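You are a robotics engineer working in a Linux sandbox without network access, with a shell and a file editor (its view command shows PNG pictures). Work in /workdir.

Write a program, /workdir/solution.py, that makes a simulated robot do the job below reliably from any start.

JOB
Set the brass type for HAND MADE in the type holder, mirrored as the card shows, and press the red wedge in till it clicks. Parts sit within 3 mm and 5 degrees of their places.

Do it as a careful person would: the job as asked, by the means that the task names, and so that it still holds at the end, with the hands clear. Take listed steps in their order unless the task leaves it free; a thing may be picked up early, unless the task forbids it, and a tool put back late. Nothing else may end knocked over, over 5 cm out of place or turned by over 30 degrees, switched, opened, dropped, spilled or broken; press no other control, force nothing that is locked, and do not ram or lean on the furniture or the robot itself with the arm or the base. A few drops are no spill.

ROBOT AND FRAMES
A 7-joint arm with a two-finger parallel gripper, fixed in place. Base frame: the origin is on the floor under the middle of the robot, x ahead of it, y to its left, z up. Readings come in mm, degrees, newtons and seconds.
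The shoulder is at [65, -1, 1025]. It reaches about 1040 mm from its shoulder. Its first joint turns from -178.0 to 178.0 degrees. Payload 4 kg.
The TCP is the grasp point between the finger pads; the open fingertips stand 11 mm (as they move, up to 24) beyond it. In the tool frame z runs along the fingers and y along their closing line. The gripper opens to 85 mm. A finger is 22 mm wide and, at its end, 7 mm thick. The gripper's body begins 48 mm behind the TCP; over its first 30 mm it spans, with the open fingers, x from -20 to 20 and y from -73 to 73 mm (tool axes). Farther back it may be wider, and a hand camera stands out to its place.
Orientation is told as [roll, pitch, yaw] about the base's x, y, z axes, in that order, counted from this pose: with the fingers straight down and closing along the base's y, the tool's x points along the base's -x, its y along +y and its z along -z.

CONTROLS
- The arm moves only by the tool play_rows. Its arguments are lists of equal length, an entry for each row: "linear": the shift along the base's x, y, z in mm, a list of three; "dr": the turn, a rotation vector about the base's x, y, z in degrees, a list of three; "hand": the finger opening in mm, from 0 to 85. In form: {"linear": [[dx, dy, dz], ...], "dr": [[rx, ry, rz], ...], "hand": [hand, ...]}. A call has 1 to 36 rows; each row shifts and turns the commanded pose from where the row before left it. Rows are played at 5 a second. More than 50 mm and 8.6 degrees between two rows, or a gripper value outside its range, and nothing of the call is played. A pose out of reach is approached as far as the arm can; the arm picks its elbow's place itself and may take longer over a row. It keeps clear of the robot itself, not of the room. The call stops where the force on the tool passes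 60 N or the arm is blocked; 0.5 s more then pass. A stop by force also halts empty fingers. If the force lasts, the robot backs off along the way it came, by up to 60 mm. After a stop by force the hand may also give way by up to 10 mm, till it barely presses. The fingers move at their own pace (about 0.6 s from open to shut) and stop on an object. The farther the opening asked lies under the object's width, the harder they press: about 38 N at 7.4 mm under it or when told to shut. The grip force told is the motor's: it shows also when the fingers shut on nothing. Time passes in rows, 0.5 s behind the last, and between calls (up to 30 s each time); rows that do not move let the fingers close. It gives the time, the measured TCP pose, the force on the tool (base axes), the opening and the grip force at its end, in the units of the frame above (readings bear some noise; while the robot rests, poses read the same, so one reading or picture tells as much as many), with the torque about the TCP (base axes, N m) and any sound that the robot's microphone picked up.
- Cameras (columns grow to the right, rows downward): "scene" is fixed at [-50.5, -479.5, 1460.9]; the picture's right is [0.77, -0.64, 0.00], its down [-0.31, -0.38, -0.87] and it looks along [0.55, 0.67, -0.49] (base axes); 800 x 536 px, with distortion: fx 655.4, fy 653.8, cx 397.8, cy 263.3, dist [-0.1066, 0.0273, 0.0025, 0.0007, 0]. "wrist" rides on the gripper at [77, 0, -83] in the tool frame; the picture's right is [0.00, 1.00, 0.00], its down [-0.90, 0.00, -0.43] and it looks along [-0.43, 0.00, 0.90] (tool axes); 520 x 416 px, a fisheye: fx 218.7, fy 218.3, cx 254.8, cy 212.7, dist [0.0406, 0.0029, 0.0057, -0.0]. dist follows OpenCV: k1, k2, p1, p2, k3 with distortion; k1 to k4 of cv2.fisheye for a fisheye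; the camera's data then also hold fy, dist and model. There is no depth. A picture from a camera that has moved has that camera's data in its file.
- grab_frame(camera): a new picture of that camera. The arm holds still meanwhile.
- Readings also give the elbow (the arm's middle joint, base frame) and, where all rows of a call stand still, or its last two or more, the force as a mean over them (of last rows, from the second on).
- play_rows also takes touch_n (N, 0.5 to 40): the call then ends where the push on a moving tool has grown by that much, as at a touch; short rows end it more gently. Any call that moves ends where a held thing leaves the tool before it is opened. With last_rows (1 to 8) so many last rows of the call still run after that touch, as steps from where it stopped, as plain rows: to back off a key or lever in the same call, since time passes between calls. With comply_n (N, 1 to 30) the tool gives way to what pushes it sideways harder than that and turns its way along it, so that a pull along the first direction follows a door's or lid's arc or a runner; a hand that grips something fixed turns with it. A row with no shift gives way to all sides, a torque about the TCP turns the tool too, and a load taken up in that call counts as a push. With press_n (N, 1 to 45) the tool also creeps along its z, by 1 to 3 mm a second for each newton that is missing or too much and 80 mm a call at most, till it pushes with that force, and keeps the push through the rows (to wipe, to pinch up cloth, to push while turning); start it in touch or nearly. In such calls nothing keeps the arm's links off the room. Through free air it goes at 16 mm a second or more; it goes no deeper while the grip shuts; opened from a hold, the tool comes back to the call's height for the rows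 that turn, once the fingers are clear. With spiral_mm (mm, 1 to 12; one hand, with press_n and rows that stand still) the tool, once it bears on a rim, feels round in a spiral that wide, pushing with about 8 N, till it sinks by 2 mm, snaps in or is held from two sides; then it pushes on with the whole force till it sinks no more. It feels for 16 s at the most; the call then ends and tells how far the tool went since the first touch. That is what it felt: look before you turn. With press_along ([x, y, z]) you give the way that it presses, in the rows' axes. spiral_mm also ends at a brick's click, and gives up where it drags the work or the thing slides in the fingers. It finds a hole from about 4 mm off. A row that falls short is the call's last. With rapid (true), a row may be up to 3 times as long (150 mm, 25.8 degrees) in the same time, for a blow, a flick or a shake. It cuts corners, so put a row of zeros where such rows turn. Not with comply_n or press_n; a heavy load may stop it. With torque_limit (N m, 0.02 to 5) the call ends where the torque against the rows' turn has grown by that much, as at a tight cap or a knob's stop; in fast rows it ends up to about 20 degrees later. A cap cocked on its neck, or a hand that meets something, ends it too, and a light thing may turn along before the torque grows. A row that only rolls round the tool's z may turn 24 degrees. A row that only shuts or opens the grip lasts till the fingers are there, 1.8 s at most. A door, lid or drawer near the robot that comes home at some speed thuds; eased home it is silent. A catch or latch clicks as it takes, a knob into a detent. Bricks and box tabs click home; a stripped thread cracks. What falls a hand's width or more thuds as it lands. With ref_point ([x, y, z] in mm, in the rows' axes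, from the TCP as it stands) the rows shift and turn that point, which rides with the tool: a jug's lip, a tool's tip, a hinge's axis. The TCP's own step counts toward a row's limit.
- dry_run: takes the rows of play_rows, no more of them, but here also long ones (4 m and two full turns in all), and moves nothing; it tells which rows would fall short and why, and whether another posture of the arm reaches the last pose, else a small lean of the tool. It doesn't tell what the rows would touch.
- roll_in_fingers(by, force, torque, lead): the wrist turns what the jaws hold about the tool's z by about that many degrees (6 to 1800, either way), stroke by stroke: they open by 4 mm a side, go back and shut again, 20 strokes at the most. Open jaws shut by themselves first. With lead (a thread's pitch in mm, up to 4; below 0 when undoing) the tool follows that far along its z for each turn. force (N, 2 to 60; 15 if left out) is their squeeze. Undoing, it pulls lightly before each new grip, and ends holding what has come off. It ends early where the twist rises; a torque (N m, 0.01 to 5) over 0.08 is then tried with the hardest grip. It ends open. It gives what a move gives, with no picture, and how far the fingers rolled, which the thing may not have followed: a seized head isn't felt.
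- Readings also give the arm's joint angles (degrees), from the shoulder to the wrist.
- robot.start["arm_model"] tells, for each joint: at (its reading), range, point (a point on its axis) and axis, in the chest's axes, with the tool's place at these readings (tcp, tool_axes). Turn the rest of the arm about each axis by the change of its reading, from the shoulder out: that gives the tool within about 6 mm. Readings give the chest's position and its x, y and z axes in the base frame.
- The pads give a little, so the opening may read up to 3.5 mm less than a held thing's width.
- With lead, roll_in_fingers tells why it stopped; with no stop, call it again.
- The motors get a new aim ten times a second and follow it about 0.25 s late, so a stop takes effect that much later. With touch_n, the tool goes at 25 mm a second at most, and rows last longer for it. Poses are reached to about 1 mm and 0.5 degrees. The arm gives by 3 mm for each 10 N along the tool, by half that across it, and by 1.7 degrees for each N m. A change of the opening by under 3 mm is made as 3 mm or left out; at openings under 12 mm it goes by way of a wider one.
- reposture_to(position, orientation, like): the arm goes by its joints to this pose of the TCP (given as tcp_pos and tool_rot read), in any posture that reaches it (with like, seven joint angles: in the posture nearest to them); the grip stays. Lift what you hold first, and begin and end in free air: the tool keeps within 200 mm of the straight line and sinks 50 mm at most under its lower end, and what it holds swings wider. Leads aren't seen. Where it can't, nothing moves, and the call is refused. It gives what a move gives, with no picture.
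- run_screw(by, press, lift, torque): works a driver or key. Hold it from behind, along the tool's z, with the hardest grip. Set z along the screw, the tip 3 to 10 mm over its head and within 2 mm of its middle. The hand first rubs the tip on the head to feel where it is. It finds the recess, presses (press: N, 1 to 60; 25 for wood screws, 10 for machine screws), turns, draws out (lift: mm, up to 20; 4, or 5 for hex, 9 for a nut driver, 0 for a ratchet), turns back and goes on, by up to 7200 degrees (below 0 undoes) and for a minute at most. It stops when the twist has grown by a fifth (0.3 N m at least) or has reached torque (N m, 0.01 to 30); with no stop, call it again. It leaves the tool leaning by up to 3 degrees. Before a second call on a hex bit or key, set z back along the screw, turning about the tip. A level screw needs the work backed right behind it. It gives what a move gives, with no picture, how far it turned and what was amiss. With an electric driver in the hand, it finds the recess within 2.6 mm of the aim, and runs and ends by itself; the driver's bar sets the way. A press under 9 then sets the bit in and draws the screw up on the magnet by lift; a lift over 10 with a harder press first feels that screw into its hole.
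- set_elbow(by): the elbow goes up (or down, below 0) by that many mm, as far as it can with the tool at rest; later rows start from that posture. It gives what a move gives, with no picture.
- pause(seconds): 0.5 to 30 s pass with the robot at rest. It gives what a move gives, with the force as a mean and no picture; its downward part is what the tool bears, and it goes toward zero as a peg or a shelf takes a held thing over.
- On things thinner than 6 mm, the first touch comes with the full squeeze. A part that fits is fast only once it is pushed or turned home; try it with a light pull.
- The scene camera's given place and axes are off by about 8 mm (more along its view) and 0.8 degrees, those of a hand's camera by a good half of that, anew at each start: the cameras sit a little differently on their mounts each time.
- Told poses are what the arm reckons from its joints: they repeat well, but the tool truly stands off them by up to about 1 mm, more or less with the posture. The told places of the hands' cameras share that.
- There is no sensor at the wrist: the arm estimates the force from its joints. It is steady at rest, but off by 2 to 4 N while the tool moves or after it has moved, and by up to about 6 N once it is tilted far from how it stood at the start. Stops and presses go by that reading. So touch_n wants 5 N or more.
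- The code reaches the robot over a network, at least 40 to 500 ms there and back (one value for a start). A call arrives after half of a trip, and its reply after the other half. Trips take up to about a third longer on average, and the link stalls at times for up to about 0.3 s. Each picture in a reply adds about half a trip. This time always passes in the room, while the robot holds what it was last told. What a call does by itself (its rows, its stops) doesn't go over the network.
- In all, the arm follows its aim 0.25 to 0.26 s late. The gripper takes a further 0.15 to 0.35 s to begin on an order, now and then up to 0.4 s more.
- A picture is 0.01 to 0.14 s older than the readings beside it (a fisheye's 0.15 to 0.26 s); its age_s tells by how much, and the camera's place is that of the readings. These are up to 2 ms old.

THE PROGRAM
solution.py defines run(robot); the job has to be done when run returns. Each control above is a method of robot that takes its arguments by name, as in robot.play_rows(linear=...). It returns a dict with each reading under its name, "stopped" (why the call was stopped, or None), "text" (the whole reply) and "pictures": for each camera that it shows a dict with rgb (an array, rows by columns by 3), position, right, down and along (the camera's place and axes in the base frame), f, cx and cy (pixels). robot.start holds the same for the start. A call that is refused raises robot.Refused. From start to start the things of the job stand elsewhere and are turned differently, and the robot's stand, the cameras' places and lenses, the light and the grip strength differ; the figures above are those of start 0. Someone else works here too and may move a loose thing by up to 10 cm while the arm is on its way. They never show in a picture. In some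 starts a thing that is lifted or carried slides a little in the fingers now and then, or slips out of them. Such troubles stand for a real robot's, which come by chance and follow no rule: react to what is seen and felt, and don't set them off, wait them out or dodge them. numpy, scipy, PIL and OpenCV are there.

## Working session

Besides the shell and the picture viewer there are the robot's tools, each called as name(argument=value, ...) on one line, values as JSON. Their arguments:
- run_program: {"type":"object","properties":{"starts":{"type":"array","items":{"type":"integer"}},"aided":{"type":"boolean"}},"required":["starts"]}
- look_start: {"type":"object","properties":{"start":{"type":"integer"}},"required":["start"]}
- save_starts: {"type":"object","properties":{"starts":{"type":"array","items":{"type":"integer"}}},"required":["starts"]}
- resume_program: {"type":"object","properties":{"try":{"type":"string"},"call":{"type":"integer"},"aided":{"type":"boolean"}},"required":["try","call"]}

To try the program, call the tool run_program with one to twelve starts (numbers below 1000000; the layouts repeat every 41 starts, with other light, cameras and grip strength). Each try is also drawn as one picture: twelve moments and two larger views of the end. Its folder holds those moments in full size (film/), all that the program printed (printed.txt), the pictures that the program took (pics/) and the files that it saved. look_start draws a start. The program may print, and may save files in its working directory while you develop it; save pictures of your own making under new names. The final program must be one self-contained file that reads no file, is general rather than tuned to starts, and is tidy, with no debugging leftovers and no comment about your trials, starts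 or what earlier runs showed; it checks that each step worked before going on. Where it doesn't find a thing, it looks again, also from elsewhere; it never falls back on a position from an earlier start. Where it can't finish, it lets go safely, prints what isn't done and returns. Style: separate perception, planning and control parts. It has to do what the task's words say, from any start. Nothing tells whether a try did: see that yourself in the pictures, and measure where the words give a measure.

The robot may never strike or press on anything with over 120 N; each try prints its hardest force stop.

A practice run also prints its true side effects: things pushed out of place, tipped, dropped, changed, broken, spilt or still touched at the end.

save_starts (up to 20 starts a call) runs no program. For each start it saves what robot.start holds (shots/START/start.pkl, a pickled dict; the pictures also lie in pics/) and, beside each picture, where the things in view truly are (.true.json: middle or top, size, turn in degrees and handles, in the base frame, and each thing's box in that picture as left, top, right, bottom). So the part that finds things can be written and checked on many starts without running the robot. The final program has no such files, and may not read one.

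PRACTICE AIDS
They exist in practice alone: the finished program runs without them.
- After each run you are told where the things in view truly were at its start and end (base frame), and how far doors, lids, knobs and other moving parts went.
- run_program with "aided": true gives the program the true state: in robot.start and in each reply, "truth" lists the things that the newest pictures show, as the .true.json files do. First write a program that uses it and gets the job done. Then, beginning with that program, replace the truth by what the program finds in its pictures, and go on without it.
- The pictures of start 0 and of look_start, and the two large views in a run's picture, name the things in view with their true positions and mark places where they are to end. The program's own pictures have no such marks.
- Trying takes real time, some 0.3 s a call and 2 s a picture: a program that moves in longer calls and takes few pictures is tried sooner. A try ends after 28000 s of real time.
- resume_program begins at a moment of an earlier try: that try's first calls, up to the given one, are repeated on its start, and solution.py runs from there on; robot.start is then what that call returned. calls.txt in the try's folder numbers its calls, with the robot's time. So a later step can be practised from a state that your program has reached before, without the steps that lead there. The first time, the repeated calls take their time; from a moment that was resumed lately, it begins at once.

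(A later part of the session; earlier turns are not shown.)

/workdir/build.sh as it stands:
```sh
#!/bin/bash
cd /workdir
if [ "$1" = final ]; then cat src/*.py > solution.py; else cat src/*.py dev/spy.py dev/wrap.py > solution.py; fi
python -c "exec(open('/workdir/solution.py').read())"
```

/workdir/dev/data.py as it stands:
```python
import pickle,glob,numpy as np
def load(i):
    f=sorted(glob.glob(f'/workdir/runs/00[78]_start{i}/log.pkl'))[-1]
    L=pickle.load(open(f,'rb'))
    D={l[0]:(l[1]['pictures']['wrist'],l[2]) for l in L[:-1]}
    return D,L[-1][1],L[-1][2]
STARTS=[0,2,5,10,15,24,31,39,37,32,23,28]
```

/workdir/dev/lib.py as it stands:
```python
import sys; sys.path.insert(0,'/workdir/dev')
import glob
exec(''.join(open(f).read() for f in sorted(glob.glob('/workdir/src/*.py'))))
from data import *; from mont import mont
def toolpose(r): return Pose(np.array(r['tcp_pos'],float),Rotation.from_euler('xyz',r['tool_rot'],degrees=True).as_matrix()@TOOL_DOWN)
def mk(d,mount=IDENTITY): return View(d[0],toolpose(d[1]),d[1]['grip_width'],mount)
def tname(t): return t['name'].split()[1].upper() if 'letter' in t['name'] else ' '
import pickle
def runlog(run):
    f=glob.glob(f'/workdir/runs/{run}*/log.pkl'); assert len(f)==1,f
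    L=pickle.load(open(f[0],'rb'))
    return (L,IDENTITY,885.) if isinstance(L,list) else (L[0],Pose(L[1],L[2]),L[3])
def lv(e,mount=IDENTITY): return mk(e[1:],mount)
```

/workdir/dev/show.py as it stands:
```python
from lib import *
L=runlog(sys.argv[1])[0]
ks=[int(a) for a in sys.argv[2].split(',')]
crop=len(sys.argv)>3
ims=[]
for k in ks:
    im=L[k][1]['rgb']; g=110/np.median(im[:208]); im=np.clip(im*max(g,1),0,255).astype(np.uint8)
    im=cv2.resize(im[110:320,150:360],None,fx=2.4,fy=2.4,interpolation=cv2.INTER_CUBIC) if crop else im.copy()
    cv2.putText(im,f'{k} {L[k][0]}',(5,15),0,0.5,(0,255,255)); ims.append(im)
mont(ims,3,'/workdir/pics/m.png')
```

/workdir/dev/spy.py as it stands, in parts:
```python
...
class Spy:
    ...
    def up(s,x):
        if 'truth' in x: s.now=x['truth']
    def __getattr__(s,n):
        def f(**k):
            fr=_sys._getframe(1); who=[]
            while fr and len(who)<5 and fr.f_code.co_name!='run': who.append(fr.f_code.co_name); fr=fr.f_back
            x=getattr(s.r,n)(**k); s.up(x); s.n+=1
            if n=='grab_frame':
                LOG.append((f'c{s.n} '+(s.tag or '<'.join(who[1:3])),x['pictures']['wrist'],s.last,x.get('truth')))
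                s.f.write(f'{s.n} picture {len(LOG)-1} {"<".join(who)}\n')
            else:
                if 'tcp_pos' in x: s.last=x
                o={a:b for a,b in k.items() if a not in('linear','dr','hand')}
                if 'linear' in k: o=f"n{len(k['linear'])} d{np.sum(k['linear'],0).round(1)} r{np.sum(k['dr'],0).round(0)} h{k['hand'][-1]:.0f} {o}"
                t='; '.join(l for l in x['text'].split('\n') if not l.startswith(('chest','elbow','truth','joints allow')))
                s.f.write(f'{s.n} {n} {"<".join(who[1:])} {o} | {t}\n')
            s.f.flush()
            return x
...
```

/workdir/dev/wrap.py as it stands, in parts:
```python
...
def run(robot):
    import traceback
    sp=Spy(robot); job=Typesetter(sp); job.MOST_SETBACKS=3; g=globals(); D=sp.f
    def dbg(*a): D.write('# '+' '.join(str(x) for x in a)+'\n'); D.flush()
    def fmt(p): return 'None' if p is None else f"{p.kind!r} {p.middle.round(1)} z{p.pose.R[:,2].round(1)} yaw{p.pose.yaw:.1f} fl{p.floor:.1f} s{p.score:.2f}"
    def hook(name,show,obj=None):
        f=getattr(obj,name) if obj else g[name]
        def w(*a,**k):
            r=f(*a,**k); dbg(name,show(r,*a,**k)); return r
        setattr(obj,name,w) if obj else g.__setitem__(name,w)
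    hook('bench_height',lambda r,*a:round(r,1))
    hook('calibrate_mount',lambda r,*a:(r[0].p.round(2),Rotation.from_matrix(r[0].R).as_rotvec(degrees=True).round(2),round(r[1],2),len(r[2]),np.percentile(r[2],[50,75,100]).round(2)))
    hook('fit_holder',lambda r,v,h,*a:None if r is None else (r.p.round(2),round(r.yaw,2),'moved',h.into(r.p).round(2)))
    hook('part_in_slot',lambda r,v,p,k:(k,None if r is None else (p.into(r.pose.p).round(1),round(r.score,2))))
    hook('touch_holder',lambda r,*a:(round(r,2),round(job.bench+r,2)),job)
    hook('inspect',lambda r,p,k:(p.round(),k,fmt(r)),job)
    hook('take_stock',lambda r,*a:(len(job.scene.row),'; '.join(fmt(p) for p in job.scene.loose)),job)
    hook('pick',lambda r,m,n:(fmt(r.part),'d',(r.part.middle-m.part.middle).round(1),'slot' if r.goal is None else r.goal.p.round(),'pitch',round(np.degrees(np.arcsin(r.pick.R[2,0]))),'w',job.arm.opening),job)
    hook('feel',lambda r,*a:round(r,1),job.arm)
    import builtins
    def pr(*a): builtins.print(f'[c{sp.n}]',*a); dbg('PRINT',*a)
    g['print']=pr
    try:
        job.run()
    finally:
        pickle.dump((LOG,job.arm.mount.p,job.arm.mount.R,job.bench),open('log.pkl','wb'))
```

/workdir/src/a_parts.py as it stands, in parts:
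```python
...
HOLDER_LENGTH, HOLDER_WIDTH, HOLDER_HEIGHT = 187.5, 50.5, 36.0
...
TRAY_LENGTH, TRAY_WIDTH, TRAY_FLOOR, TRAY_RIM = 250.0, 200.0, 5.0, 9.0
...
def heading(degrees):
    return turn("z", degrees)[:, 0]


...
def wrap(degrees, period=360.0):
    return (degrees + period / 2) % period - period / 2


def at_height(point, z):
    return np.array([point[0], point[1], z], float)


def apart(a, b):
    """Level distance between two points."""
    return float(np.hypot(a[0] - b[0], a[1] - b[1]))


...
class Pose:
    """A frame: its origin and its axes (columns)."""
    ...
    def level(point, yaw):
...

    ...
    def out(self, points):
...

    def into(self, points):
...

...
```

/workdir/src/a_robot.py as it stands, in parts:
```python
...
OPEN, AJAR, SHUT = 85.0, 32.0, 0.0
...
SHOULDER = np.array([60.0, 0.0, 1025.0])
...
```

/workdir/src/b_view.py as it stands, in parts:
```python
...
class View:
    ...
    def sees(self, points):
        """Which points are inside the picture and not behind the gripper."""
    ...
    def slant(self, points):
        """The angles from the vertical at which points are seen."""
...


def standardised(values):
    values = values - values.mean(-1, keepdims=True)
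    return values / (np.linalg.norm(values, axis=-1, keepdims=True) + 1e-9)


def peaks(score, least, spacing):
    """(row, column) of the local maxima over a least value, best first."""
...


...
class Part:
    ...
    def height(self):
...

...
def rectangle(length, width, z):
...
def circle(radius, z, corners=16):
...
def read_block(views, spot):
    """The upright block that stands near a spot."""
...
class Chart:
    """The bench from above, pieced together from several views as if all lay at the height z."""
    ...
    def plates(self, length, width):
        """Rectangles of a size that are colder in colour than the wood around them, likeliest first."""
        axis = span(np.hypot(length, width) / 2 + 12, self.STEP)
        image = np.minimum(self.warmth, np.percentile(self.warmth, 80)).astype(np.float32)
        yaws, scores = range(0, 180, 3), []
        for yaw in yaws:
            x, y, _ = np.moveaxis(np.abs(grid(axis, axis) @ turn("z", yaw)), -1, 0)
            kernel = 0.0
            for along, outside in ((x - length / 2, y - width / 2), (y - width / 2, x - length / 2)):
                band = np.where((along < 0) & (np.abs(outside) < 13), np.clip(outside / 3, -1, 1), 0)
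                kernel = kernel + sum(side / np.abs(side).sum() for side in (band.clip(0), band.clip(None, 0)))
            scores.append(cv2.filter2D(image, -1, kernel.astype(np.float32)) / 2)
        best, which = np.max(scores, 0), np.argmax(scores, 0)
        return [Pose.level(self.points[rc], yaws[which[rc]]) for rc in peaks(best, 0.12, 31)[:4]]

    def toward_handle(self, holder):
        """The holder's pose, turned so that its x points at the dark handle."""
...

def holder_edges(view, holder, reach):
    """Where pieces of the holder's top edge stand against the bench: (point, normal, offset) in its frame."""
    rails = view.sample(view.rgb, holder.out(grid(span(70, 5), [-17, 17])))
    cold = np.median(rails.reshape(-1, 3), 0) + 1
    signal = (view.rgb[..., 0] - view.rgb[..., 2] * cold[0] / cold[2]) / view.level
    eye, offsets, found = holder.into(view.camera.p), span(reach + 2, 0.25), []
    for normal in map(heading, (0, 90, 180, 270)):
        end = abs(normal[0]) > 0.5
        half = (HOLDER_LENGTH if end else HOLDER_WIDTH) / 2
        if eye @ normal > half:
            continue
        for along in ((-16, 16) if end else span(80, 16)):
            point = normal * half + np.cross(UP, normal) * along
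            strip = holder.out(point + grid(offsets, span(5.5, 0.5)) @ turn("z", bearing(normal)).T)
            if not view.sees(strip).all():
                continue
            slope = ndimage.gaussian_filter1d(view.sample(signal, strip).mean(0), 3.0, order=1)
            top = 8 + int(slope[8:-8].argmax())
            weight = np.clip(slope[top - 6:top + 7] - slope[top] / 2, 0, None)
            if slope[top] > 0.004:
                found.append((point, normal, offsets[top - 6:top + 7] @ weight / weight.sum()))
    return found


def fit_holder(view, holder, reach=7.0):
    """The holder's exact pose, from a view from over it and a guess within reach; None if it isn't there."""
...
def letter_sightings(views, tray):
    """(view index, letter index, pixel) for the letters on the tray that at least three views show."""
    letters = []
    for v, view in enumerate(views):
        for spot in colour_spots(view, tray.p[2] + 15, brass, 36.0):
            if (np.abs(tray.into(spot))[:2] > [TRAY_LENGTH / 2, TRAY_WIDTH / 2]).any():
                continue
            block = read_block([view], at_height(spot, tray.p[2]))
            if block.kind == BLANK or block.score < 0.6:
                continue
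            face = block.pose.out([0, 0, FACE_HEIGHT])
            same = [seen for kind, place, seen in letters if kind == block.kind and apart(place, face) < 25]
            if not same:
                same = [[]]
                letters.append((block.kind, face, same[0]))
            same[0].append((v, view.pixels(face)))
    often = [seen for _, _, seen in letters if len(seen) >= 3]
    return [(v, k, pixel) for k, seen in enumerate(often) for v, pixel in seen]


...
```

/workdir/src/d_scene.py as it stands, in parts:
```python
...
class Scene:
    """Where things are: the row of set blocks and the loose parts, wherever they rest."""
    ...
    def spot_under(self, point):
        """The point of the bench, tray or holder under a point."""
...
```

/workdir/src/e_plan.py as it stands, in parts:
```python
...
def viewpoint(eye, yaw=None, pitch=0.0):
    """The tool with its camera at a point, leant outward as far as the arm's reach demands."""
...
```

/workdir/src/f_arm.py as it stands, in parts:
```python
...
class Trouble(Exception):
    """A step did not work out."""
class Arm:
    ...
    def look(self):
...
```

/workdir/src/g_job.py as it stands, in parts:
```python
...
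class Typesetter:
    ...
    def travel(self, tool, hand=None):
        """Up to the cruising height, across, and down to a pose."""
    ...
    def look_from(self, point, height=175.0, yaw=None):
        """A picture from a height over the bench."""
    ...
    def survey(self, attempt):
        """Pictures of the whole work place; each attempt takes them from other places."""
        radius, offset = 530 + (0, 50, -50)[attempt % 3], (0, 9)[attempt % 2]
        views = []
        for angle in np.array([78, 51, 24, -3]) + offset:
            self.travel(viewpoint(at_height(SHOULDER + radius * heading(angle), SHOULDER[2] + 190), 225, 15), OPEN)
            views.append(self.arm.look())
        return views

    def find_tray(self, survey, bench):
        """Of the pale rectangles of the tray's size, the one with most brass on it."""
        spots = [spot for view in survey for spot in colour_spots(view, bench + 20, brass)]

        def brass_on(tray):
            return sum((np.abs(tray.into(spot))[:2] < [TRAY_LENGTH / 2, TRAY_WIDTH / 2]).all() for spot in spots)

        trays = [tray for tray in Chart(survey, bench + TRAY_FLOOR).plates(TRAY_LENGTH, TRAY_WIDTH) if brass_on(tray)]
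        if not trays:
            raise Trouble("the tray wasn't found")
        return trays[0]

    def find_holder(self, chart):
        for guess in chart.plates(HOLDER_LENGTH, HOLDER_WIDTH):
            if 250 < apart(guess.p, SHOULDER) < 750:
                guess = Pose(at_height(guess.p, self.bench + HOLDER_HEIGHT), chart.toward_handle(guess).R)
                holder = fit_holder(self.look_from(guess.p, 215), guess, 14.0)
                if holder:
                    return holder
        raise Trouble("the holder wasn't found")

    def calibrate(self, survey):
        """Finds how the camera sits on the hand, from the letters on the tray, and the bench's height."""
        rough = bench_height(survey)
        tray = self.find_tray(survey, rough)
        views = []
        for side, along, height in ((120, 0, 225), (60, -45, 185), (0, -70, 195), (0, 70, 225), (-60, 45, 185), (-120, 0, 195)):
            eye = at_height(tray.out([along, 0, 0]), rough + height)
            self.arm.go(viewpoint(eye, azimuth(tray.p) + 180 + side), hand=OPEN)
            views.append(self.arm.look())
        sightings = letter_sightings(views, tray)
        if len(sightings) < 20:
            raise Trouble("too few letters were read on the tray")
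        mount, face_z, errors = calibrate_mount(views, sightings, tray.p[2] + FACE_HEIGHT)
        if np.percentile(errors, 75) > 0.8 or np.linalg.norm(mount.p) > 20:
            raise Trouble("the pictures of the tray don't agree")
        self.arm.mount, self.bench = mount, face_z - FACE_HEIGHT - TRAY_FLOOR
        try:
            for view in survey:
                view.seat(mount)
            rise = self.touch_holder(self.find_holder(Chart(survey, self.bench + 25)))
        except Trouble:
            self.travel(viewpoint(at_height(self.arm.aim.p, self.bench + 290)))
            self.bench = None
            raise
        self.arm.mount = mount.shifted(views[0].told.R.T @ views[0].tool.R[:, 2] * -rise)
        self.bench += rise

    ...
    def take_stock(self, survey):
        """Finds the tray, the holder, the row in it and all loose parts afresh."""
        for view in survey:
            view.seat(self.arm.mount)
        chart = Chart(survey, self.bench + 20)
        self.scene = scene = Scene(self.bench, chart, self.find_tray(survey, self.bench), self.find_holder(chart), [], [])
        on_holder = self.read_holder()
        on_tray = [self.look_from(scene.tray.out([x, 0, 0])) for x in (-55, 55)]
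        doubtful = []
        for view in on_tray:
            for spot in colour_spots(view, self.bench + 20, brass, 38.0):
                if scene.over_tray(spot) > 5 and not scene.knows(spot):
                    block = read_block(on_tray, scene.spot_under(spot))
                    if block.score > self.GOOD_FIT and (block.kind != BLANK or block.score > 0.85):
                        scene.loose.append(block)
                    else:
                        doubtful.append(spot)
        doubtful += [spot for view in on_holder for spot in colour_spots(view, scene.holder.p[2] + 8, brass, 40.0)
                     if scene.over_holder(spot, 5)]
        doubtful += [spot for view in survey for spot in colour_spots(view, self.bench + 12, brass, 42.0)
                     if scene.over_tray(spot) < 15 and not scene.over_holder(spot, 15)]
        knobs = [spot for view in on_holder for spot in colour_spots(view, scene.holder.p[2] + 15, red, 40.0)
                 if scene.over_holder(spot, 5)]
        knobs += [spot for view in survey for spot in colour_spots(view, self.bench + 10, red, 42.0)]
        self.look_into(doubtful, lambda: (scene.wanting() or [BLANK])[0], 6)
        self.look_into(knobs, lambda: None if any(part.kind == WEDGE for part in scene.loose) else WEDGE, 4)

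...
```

View /workdir/pics/m.png

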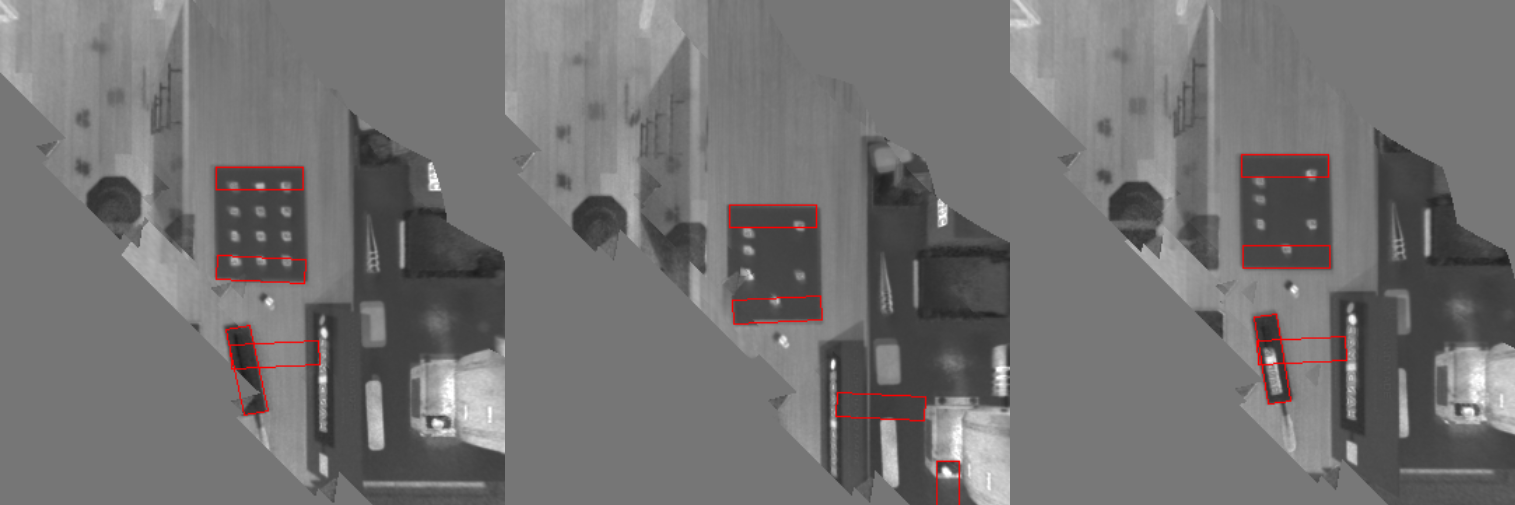

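```bash
cd /workdir && ls shots/0 shots/0/pics; python - <<'E'
import sys; sys.path.insert(0,'dev')
from lib import *
import json
T=json.load(open('shots/0/pics/000_scene.true.json'))
T=T if isinstance(T,list) else T.get('things',T)
for t in T:
    if 'block' not in t['name']: print({k:(np.round(v).tolist() if isinstance(v,(list,float)) and k!='handles' else v) for k,v in t.items() if k!='box'})
import matplotlib; 
E
```

```text
shots/0:
pics
start.pkl

shots/0/pics:
000_scene.json
000_scene.png
000_scene.true.json
000_wrist.json
000_wrist.png
000_wrist.true.json
{'name': 'type holder', 'centre': [422.0, -24.0, 903.0], 'size': [298.0, 52.0, 36.0], 'yaw': -79.0, 'tilt': 0, 'foot_top_z': [885.0, 921.0]}
{'name': 'locking wedge', 'centre': [447.0, 180.0, 893.0], 'size': [16.0, 17.0, 31.0], 'yaw': -42.0, 'tilt': 92, 'foot_top_z': [885.0, 901.0]}
{'name': 'type tray', 'centre': [437.0, 343.0, 889.0], 'size': [250.0, 200.0, 9.0], 'yaw': -90.0, 'tilt': 0, 'foot_top_z': [885.0, 894.0]}Traceback (most recent call last):
  File "<stdin>", line 8, in <module>
ModuleNotFoundError: No module named 'matplotlib'
```

```bash
cd /workdir && cat > dev/lay.py <<'E'
from lib import *
import json
def layout(i):
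    T={}
    for c in ('scene','wrist'):
        x=json.load(open(f'/workdir/shots/{i}/pics/000_{c}.true.json'))
        for t in (x if isinstance(x,list) else x.get('things',x)): T[t['name']+('%d,%d'%tuple(t['centre'][:2]) if 'block' in t['name'] else '')]=t
    return T
if __name__=='__main__':
    im=np.full((1200,1000,3),255,np.uint8); names=set()
    def px(p): return np.round(np.stack([p[...,0]+50,900-p[...,1]],-1)).astype(np.int32)
    for i in range(41):
        T=layout(i); names|={n for n in T if 'block' not in n}
        for n,t in T.items():
            if 'block' in n or 'size' not in t: continue
            col={'type holder':(0,0,255),'type tray':(0,160,0),'locking wedge':(255,0,0),'setting card':(200,150,0)}.get(n,(0,0,0))
            cv2.polylines(im,[px(Pose.level(t['centre'],t['yaw']).out(rectangle(*t['size'][:2],0)))],True,col)
    for r in range(100,1000,100): cv2.circle(im,tuple(px(SHOULDER).tolist()),r,(200,200,200))
    print(names); cv2.imwrite('/workdir/pics/m.png',im[...,::-1])
E
python dev/lay.py; python - <<'E'
import sys; sys.path.insert(0,'/workdir/dev')
from lib import *
L=runlog('015')[0]
seen={}
for e in L:
    for t in e[3] or []:
        if 'block' not in t['name']: seen[t['name']]=t
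for n,t in seen.items(): print(n,t.get('centre'),t.get('size'),t.get('yaw'),t.get('foot_top_z'))
E
```

```text
{'luggage tag blank', 'type tray', 'locking wedge', 'type holder', 'burnisher switch', 'wooden edge slicker', 'setting card'}
type holder [422.0, -24.0, 903.0] [298.0, 52.0, 36.0] -79.0 [885.0, 921.0]
locking wedge [399.0, 95.0, 927.0] [16.0, 17.0, 31.0] 101.0 [911.0, 942.0]
type tray [437.0, 343.0, 889.0] [250.0, 200.0, 9.0] -90.0 [885.0, 894.0]
gauge lift key [697.0, 505.0, 1003.0] None None None
setting card [586.0, -10.0, 945.0] [360.0, 105.0, 121.0] -89.0 [885.0, 1006.0]
luggage tag blank [685.0, 130.0, 887.0] [54.0, 90.0, 4.0] 2.0 [885.0, 889.0]
belt end blank [688.0, -70.0, 887.0] [160.0, 38.0, 4.0] -87.0 [885.0, 889.0]
burnisher switch [777.0, -75.0, 956.0] None None None
burnishing wheel [840.0, 97.0, 1000.0] None None None
wooden edge slicker [677.0, 304.0, 897.0] [135.0, 28.0, 28.0] -88.0 [875.0, 918.0]
gauge foot [685.0, 505.0, 923.0] None None None
```

View /workdir/pics/m.png

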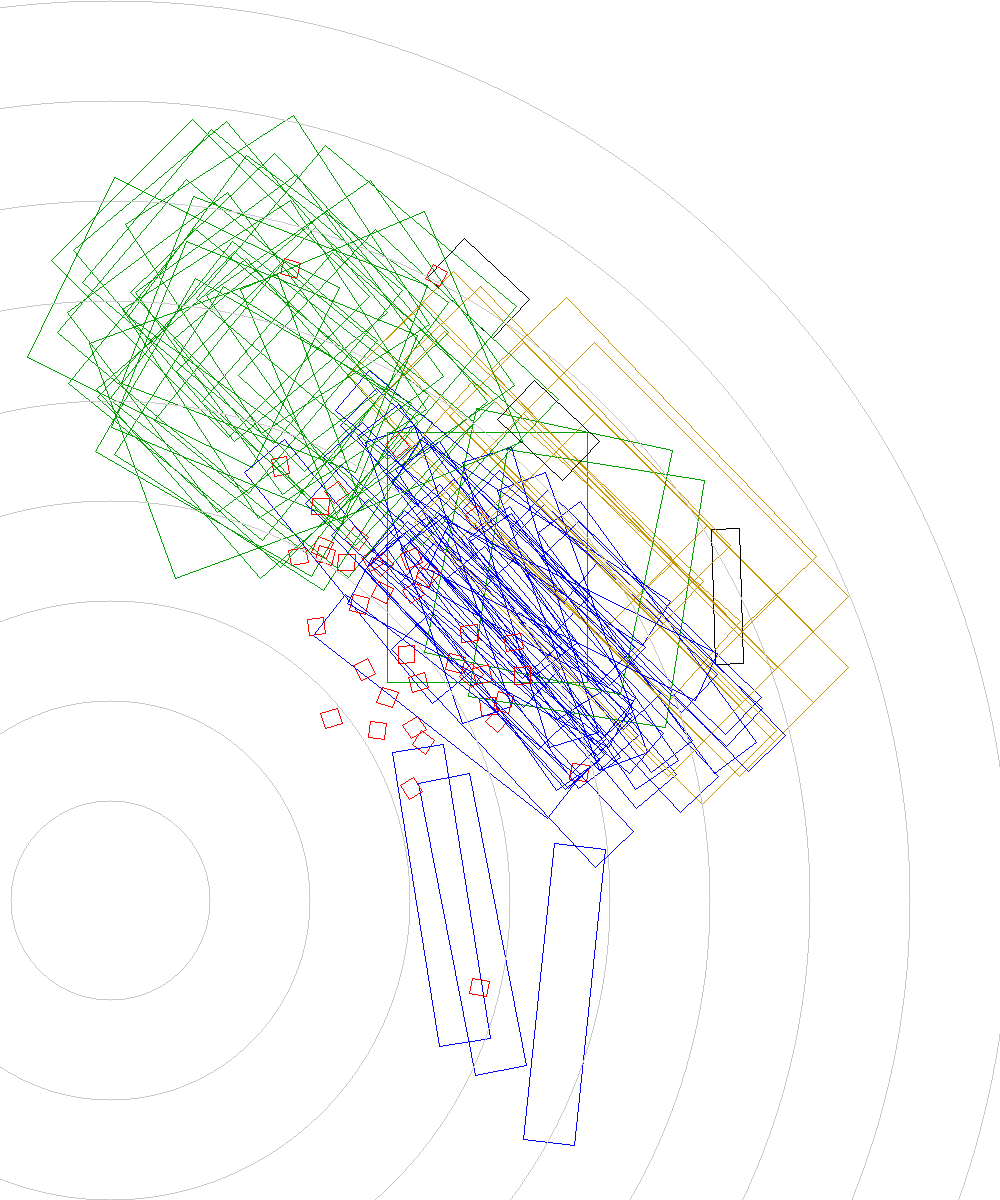

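```bash
cd /workdir && python - <<'E'
p='src/g_job.py'; s=open(p).read()
s=s.replace('''        radius, offset = 530 + (0, 50, -50)[attempt % 3], (0, 9)[attempt % 2]
        views = []
        for angle in np.array([78, 51, 24, -3]) + offset:
            self.travel(viewpoint(at_height(SHOULDER + radius * heading(angle), SHOULDER[2] + 190), 225, 15), OPEN)
            views.append(self.arm.look())
        return views
''','''        radius, offset = 530 + (0, -40, 40)[attempt % 3], (0, 7)[attempt % 2]
        views = []
        for angle in np.arange(86, -20, -21) + offset:
            eye = at_height(SHOULDER + radius * heading(angle), SHOULDER[2] + 190)
            self.travel(viewpoint(eye, angle - 90, 8), OPEN)
            views.append(self.arm.look())
        return views
''')
s=s.replace('''    def find_holder(self, chart):
        for guess in chart.plates(HOLDER_LENGTH, HOLDER_WIDTH):
            if 250 < apart(guess.p, SHOULDER) < 750:
                guess = Pose(at_height(guess.p, self.bench + HOLDER_HEIGHT), chart.toward_handle(guess).R)
                holder = fit_holder(self.look_from(guess.p, 215), guess, 14.0)
                if holder:
                    return holder
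        raise Trouble("the holder wasn't found")
''','''    def find_holder(self, chart, tray):
        """Takes a closer look at each grey bar of the holder's size, from over the card's height."""
        guesses = [chart.toward_handle(guess) for guess in chart.plates(HOLDER_LENGTH, HOLDER_WIDTH)]
        if self.scene:
            guesses.insert(1, self.scene.holder)
        for guess in guesses:
            if 250 < apart(guess.p, SHOULDER) < 700 and not on_tray(tray, guess.p):
                guess = Pose(at_height(guess.p, self.bench + HOLDER_HEIGHT), guess.R)
                holder = fit_holder(self.look_from(guess.p, 250), guess, 14.0)
                if holder:
                    return holder
        raise Trouble("the holder wasn't found")
''')
s=s.replace("self.find_holder(Chart(survey, self.bench + 25)))","self.find_holder(Chart(survey, self.bench + 20), tray))")
s=s.replace('''        chart = Chart(survey, self.bench + 20)
        self.scene = scene = Scene(self.bench, chart, self.find_tray(survey, self.bench), self.find_holder(chart), [], [])
''','''        chart, tray = Chart(survey, self.bench + 20), self.find_tray(survey, self.bench)
        self.scene = scene = Scene(self.bench, chart, tray, self.find_holder(chart, tray), [], [])
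''')
s=s.replace('''
        def brass_on(tray):
            return sum((np.abs(tray.into(spot))[:2] < [TRAY_LENGTH / 2, TRAY_WIDTH / 2]).all() for spot in spots)

        trays = [tray for tray in Chart(survey, bench + TRAY_FLOOR).plates(TRAY_LENGTH, TRAY_WIDTH) if brass_on(tray)]
        if not trays:
            raise Trouble("the tray wasn't found")
        return trays[0]
''','''        for tray in Chart(survey, bench + TRAY_FLOOR).plates(TRAY_LENGTH, TRAY_WIDTH):
            if any(on_tray(tray, spot) for spot in spots):
                return tray
        raise Trouble("the tray wasn't found")
''')
s=s.replace('"""Of the pale rectangles of the tray\'s size, the one with most brass on it."""','"""The clearest pale rectangle of the tray\'s size that has brass on it."""')
s=s.replace("on_tray = [self.look_from(scene.tray.out([x, 0, 0])) for x in (-55, 55)]","over_tray = [self.look_from(scene.tray.out([x, 0, 0]), 190) for x in (-55, 55)]")
s=s.replace("for view in on_tray:","for view in over_tray:").replace("block = read_block(on_tray, scene.spot_under(spot))","block = read_block(showing(over_tray, spot) or [view], scene.spot_under(spot))")
s=s.replace("on_holder","over_holder_").replace("over_holder_","over_holder")
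open(p,'w').write(s)
p='src/b_view.py'; s=open(p).read()
s=s.replace('''def standardised(values):''','''def showing(views, spot):
    """The views that show the whole of a part at a spot, and not too flatly."""
    return [view for view in views if view.slant(spot) < 48 and view.sees(spot + circle(16, 0, 8)).all()]


def standardised(values):''')
s=s.replace('''            if (np.abs(tray.into(spot))[:2] > [TRAY_LENGTH / 2, TRAY_WIDTH / 2]).any():
                continue''','''            if not on_tray(tray, spot) or not showing([view], spot):
                continue''')
s=s.replace('''def holder_edges(view''','''def on_tray(tray, point):
    return bool((np.abs(tray.into(point))[:2] < [TRAY_LENGTH / 2, TRAY_WIDTH / 2]).all())


def holder_edges(view''')
s=s.replace("for rc in peaks(best, 0.12, 31)[:4]]","for rc in peaks(best, 0.12, 31)[:5]]")
open(p,'w').write(s)

p='dev/spy.py'; s=open(p).read()
s=s.replace("LOG=[]","LOG=[]; WAYS=[]; SEEN={}")
s=s.replace("        if 'truth' in x: s.now=x['truth']","        if 'truth' in x: s.now=x['truth']; SEEN.update({t['name']:t for t in s.now})")
s=s.replace("                if 'tcp_pos' in x: s.last=x\n","                if n=='play_rows': WAYS.append((s.n,s.last['tcp_pos'],s.last['tool_rot'],k['linear'],k['dr'],x['grip_width'],x['stopped']))\n                if 'tcp_pos' in x: s.last=x\n")
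open(p,'w').write(s)
p='dev/wrap.py'; s=open(p).read()
s=s.replace("job.arm.mount.R,job.bench)","job.arm.mount.R,job.bench,WAYS,SEEN)").replace("MOST_SETBACKS=3","MOST_SETBACKS=5")
open(p,'w').write(s)
E
grep -n "over_holder" src/g_job.py; ./build.sh
```

```text
153:        over_holder = self.read_holder()
164:        doubtful += [spot for view in over_holder for spot in colour_spots(view, scene.holder.p[2] + 8, brass, 40.0)
165:                     if scene.over_holder(spot, 5)]
167:                     if scene.over_tray(spot) < 15 and not scene.over_holder(spot, 15)]
168:        knobs = [spot for view in over_holder for spot in colour_spots(view, scene.holder.p[2] + 15, red, 40.0)
169:                 if scene.over_holder(spot, 5)]
```

run_program(starts=[2,5,10,15], aided=true)

```text
start 2: the program ran to its end; ended at 168 s after 88 calls; force stops 1, the hardest at 64 N; side effects: slicker was pushed out of place; belt tip was pushed out of place; tag was pushed out of place; picture: runs/016_start2/film.png
truly, at the start (base frame, mm): type holder middle [415.0, 390.0, 903.0], turned -44.0 degrees; letter h type block middle [197.0, 598.0, 902.0], turned -47.0 degrees; letter a type block middle [85.0, 644.0, 902.0], turned 134.0 degrees; letter n type block middle [205.0, 675.0, 902.0], turned -54.0 degrees; letter d type block middle [189.0, 521.0, 902.0], turned -48.0 degrees; blank type block middle [127.0, 680.0, 900.0], turned -45.0 degrees; letter m type block middle [275.0, 593.0, 902.0], turned -53.0 degrees; letter a type block middle [162.0, 639.0, 902.0], turned -46.0 degrees; letter d type block middle [170.0, 717.0, 902.0], turned 127.0 degrees; letter e type block middle [154.0, 562.0, 902.0], turned 38.0 degrees; locking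 wedge middle [374.0, 323.0, 893.0], turned -16.0 degrees; letter l type block middle [232.0, 557.0, 902.0], turned 132.0 degrees; setting card middle [493.0, 465.0, 945.0], turned -45.0 degrees; letter t type block middle [119.0, 603.0, 902.0], turned -53.0 degrees; letter k type block middle [240.0, 634.0, 902.0], turned -46.0 degrees; type tray middle [180.0, 619.0, 889.0], turned -50.0 degrees
truly, at the end (base frame, mm): type holder middle [368.0, 368.0, 903.0], turned -43.0 degrees; letter h type block middle [288.0, 689.0, 902.0], turned -68.0 degrees; letter a type block middle [203.0, 776.0, 902.0], turned 114.0 degrees; letter n type block middle [325.0, 758.0, 902.0], turned -75.0 degrees; letter d type block middle [251.0, 620.0, 902.0], turned -69.0 degrees; blank type block middle [256.0, 793.0, 900.0], turned -66.0 degrees; letter m type block middle [357.0, 653.0, 902.0], turned -73.0 degrees; letter a type block middle [271.0, 741.0, 902.0], turned -67.0 degrees; letter d type block middle [309.0, 810.0, 902.0], turned 105.0 degrees; letter e type block middle [236.0, 672.0, 902.0], turned 17.0 degrees; locking wedge middle [368.0, 320.0, 893.0], turned -36.0 degrees; letter l type block middle [304.0, 636.0, 902.0], turned 111.0 degrees; letter k type block middle [340.0, 705.0, 902.0], turned -67.0 degrees; type tray middle [278.0, 715.0, 889.0], turned -70.0 degrees; letter t type block middle [219.0, 724.0, 902.0], turned -74.0 degrees; wooden edge slicker middle [380.0, 782.0, 897.0], turned -58.0 degrees
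truly, parts that move: burnisher switch turns from 0 (shut) to 50 (open) degrees: -0 at the start, -0 to -0 on the way, -0 at the end; burnishing wheel turns from 0 (shut) to 360 (open) degrees: 0 at the start, 0 to 0 on the way, 0 at the end; gauge lift key slides from 0 (shut) to 16 (open) mm: -0 at the start, -0 to -0 on the way, -0 at the end
[c12] Setback: the tray wasn't found.
[c25] Setback: the tray wasn't found.
[c50] Setback: the pictures of the tray don't agree.
[c63] Setback: the tray wasn't found.
[c87] Setback: the arm stopped in row 7: the force on the tool passed its limit at 64 N (the readings are from after the stop); the commanded pose is now the measured one.
[c88] Not finished: of 'HAND MADE', '' is set; the wedge is not locked.

start 5: the program ran to its end; ended at 40 s after 22 calls; force stops 0; side effects: none; picture: runs/016_start5/film.png
truly, at the start (base frame, mm): type holder middle [388.0, 326.0, 903.0], turned -71.0 degrees; letter h type block middle [179.0, 603.0, 902.0], turned -42.0 degrees; letter a type block middle [63.0, 639.0, 902.0], turned 139.0 degrees; letter n type block middle [180.0, 681.0, 902.0], turned -49.0 degrees; letter d type block middle [178.0, 526.0, 902.0], turned -43.0 degrees; blank type block middle [102.0, 679.0, 900.0], turned -40.0 degrees; letter m type block middle [257.0, 605.0, 902.0], turned -48.0 degrees; letter a type block middle [141.0, 641.0, 902.0], turned -41.0 degrees; letter d type block middle [142.0, 719.0, 902.0], turned 132.0 degrees; letter e type block middle [140.0, 563.0, 902.0], turned 43.0 degrees; locking wedge middle [230.0, 434.0, 893.0], turned 11.0 degrees; letter l type block middle [217.0, 565.0, 902.0], turned 137.0 degrees; letter t type block middle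 [101.0, 601.0, 902.0], turned -48.0 degrees; type tray middle [160.0, 622.0, 889.0], turned -45.0 degrees; letter k type block middle [218.0, 643.0, 902.0], turned -41.0 degrees
truly, at the end (base frame, mm): type holder middle [388.0, 326.0, 903.0], turned -71.0 degrees; letter h type block middle [179.0, 603.0, 902.0], turned -42.0 degrees; letter a type block middle [63.0, 639.0, 902.0], turned 139.0 degrees; letter n type block middle [180.0, 681.0, 902.0], turned -49.0 degrees; letter d type block middle [178.0, 526.0, 902.0], turned -43.0 degrees; blank type block middle [102.0, 679.0, 900.0], turned -40.0 degrees; letter m type block middle [257.0, 605.0, 902.0], turned -48.0 degrees; letter a type block middle [141.0, 641.0, 902.0], turned -41.0 degrees; letter d type block middle [142.0, 719.0, 902.0], turned 132.0 degrees; letter e type block middle [140.0, 563.0, 902.0], turned 43.0 degrees; locking wedge middle [230.0, 434.0, 893.0], turned 11.0 degrees
truly, parts that move: burnisher switch turns from 0 (shut) to 50 (open) degrees: -0 at the start, -0 to -0 on the way, -0 at the end; burnishing wheel turns from 0 (shut) to 360 (open) degrees: 0 at the start, 0 to 0 on the way, 0 at the end
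[c13] Setback: a pose was out of reach.
[c15] Setback: a pose was out of reach.
[c17] Setback: a pose was out of reach.
[c19] Setback: a pose was out of reach.
[c21] Setback: a pose was out of reach.
[c22] Not finished: of 'HAND MADE', '' is set; the wedge is not locked.

start 10: the program ran to its end; ended at 442 s after 246 calls; force stops 0; side effects: none; picture: runs/016_start10/film.png
truly, at the start (base frame, mm): type holder middle [308.0, 329.0, 903.0], turned -51.0 degrees; letter h type block middle [133.0, 545.0, 902.0], turned -41.0 degrees; letter a type block middle [16.0, 580.0, 902.0], turned 140.0 degrees; letter n type block middle [132.0, 623.0, 902.0], turned -48.0 degrees; letter d type block middle [133.0, 468.0, 902.0], turned -42.0 degrees; blank type block middle [55.0, 620.0, 900.0], turned -39.0 degrees; letter m type block middle [210.0, 548.0, 902.0], turned -47.0 degrees; letter a type block middle [94.0, 583.0, 902.0], turned -40.0 degrees; letter d type block middle [93.0, 661.0, 902.0], turned 133.0 degrees; letter e type block middle [94.0, 505.0, 902.0], turned 44.0 degrees; locking wedge middle [240.0, 632.0, 893.0], turned 74.0 degrees; setting card middle [461.0, 432.0, 945.0], turned -46.0 degrees; letter l type block middle [171.0, 508.0, 902.0], turned 138.0 degrees; burnisher switch middle [638.0, 532.0, 956.0], turned to -0.0 degrees (shut 0.0, open 50.0); luggage tag blank middle [428.0, 612.0, 887.0], turned 47.0 degrees; letter k type block middle [171.0, 586.0, 902.0], turned -40.0 degrees
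truly, at the end (base frame, mm): type holder middle [308.0, 329.0, 903.0], turned -51.0 degrees; letter h type block middle [317.0, 318.0, 923.0], turned 129.0 degrees; letter a type block middle [307.0, 330.0, 923.0], turned -51.0 degrees; letter n type block middle [297.0, 342.0, 923.0], turned 129.0 degrees; letter d type block middle [288.0, 354.0, 923.0], turned -51.0 degrees; blank type block middle [280.0, 364.0, 921.0], turned 129.0 degrees; letter m type block middle [271.0, 376.0, 923.0], turned -51.0 degrees; letter a type block middle [260.0, 389.0, 923.0], turned -51.0 degrees; letter d type block middle [250.0, 401.0, 923.0], turned -51.0 degrees; letter e type block middle [241.0, 412.0, 923.0], turned -51.0 degrees; locking wedge middle [231.0, 424.0, 927.0], turned 129.0 degrees; setting card middle [392.0, 404.0, 945.0], turned -53.0 degrees; letter l type block middle [171.0, 508.0, 902.0], turned 138.0 degrees; letter t type block middle [55.0, 543.0, 902.0], turned -47.0 degrees; type tray middle [113.0, 564.0, 889.0], turned -44.0 degrees; letter k type block middle [171.0, 586.0, 902.0], turned -40.0 degrees
truly, parts that move: burnisher switch turns from 0 (shut) to 50 (open) degrees: -0 at the start, -0 to -0 on the way, -0 at the end; burnishing wheel turns from 0 (shut) to 360 (open) degrees: 0 at the start, 0 to 0 on the way, 0 at the end; gauge foot slides from 0 (shut) to 16 (open) mm: -0 at the start, -0 to -0 on the way, -0 at the end
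[c13] Setback: a pose was out of reach.
[c245] The type is set and the wedge has clicked in.

start 15: the program ran to its end; ended at 535 s after 252 calls; force stops 0; side effects: none; picture: runs/016_start15/film.png
truly, at the start (base frame, mm): type holder middle [453.0, 276.0, 903.0], turned 141.0 degrees; letter h type block middle [239.0, 509.0, 902.0], turned -19.0 degrees; letter a type block middle [118.0, 497.0, 902.0], turned 162.0 degrees; letter n type block middle [209.0, 581.0, 902.0], turned -26.0 degrees; letter d type block middle [268.0, 437.0, 902.0], turned -20.0 degrees; blank type block middle [138.0, 549.0, 900.0], turned -17.0 degrees; letter m type block middle [310.0, 541.0, 902.0], turned -25.0 degrees; letter a type block middle [189.0, 529.0, 902.0], turned -18.0 degrees; letter d type block middle [159.0, 601.0, 902.0], turned 155.0 degrees; letter e type block middle [218.0, 457.0, 902.0], turned 66.0 degrees; locking wedge middle [309.0, 296.0, 893.0], turned -104.0 degrees; letter t type block middle [168.0, 477.0, 902.0], turned -25.0 degrees; letter l type block middle [289.0, 489.0, 902.0], turned 160.0 degrees; type tray middle [214.0, 519.0, 889.0], turned -22.0 degrees; letter k type block middle [259.0, 561.0, 902.0], turned -18.0 degrees; setting card middle [563.0, 323.0, 945.0], turned -45.0 degrees
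truly, at the end (base frame, mm): type holder middle [453.0, 276.0, 903.0], turned 141.0 degrees; letter h type block middle [442.0, 285.0, 923.0], turned 141.0 degrees; letter a type block middle [454.0, 275.0, 923.0], turned 141.0 degrees; letter n type block middle [466.0, 266.0, 923.0], turned 141.0 degrees; letter d type block middle [477.0, 256.0, 923.0], turned 141.0 degrees; blank type block middle [488.0, 248.0, 921.0], turned 141.0 degrees; letter m type block middle [499.0, 239.0, 923.0], turned 141.0 degrees; letter a type block middle [512.0, 228.0, 923.0], turned 141.0 degrees; letter d type block middle [524.0, 218.0, 923.0], turned 141.0 degrees; letter e type block middle [535.0, 210.0, 923.0], turned 141.0 degrees; locking wedge middle [548.0, 199.0, 927.0], turned -38.0 degrees; setting card middle [563.0, 323.0, 945.0], turned -45.0 degrees; letter l type block middle [289.0, 489.0, 902.0], turned 160.0 degrees; letter t type block middle [168.0, 477.0, 902.0], turned -25.0 degrees
truly, parts that move: gauge lift key slides from 0 (shut) to 16 (open) mm: -0 at the start, -0 to -0 on the way, -0 at the end; burnisher switch turns from 0 (shut) to 50 (open) degrees: -0 at the start, -0 to -0 on the way, -0 at the end; gauge foot slides from 0 (shut) to 16 (open) mm: -0 at the start, -0 to -0 on the way, -0 at the end; burnishing wheel turns from 0 (shut) to 360 (open) degrees: 0 at the start, 0 to 0 on the way, 0 at the end
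[c251] The type is set and the wedge has clicked in.
```

```bash
cd /workdir && grep '^#' runs/016_start2/trace.txt | cut -c1-250; tail -12 runs/016_start2/trace.txt | cut -c1-200; grep -n "out of reach" runs/016_start5/trace.txt | head -3 | cut -c1-900;  python dev/show.py 016_start2 0,1,2,3,4,5
```

```text
# bench_height 742.7
# PRINT Setback: the tray wasn't found.
# bench_height 742.6
# PRINT Setback: the tray wasn't found.
# bench_height 896.7
# calibrate_mount (array([0.31, 3.9 , 1.86]), array([-0.84,  0.17,  0.22]), np.float64(922.61), 53, array([0.38, 0.81, 1.22]))
# PRINT Setback: the pictures of the tray don't agree.
# bench_height 742.5
# PRINT Setback: the tray wasn't found.
# bench_height 750.1
# PRINT Setback: the arm stopped in row 7: the force on the tool passed its limit at 64 N (the readings are from after the stop); the commanded pose is now the measured one.
# PRINT Not finished: of 'HAND MADE', '' is set; the wedge is not locked.
79 play_rows go<calibrate n9 d[-12.6 -95.2 -44.5] r[  0.   0. -60.] h85 {} | clock: 154.1; tcp_pos: [481.2, 423.2, 876.3]; tool_rot: [0.8, 0.6, -64.8]; ft_force: [13.3, 17.8, 41.0]; moment: [-0.75, 1.
80 picture 37 look<calibrate
81 play_rows go<calibrate n9 d[-63.7 -21.2  -2.1] r[  0.   0. -60.] h85 {} | clock: 156.8; tcp_pos: [431.4, 394.7, 870.6]; tool_rot: [-0.2, 1.4, -125.3]; ft_force: [29.5, 9.1, 34.5]; moment: [-0.24, 1
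82 picture 38 look<calibrate
83 play_rows go<calibrate n5 d[-102.4  103.3   25.7] r[0. 0. 0.] h85 {} | clock: 158.8; tcp_pos: [312.1, 490.3, 880.2]; tool_rot: [0.1, 0.5, -124.6]; ft_force: [5.5, -4.4, 17.3]; moment: [-0.06, 0.29,
84 picture 39 look<calibrate
85 play_rows go<calibrate n9 d[-12.2  54.4 -34.1] r[  0.   0. -60.] h85 {} | clock: 161.6; tcp_pos: [306.5, 544.3, 872.4]; tool_rot: [-2.3, 0.6, 177.2]; ft_force: [6.7, -19.9, 52.8]; moment: [0.86, 0.
86 picture 40 look<calibrate
87 play_rows go<calibrate n9 d[72.5 31.9 -0.2] r[  0.   0. -60.] h85 {} | clock: 163.9; tcp_pos: [336.3, 578.6, 883.7]; tool_rot: [-4.3, -0.7, 137.1]; ft_force: [0.8, -3.9, 14.0]; moment: [-0.06, 0.2,
# PRINT Setback: the arm stopped in row 7: the force on the tool passed its limit at 64 N (the readings are from after the stop); the commanded pose is now the measured one.
88 play_rows grip<let_go n3 d[0. 0. 0.] r[0. 0. 0.] h32 {} | clock: 167.7; tcp_pos: [336.0, 580.7, 889.7]; tool_rot: [-5.0, -0.7, 137.1]; ft_force: [-1.2, -6.9, 11.3]; mean force: [1.2, -0.35, 11.54];
# PRINT Not finished: of 'HAND MADE', '' is set; the wedge is not locked.
14:13 play_rows go<calibrate n18 d[-599.8  203.  -243.2] r[-22.   7. -85.] h85 {} | clock: 23.1; tcp_pos: [136.8, -97.8, 959.6]; tool_rot: [11.9, -4.0, -165.9]; ft_force: [0.2, 0.0, -1.9]; moment: [0.02, -0.04, 0.0]; grip_width: 85.3; grip_force: 0.0; joint angles: [-6.1, -28.4, 7.1, 143.5, 17.6, 64.0, 19.3]; out of reach, approached as far as the arm can: row 12 (row 12: the arm would meet the robot's body; short by 24.0 mm and 3.0 degrees)
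15:# PRINT Setback: a pose was out of reach.
17:15 play_rows go<travel<survey n25 d[-37.8 590.5 162.5] r[  7.   9. 169.] h85 {} | clock: 26.9; tcp_pos: [136.7, -97.9, 959.6]; tool_rot: [11.7, -4.1, -165.8]; ft_force: [0.0, 0.1, -2.3]; moment: [0.02, -0.05, -0.02]; grip_width: 84.8; grip_force: 0.1; joint angles: [-6.0, -28.3, 7.4, 143.4, 17.6, 64.1, 19.5]; out of reach, approached as far as the arm can: row 2 (row 2: the arm would meet the robot's body; short by 28.0 mm and 8.0 degrees)
```

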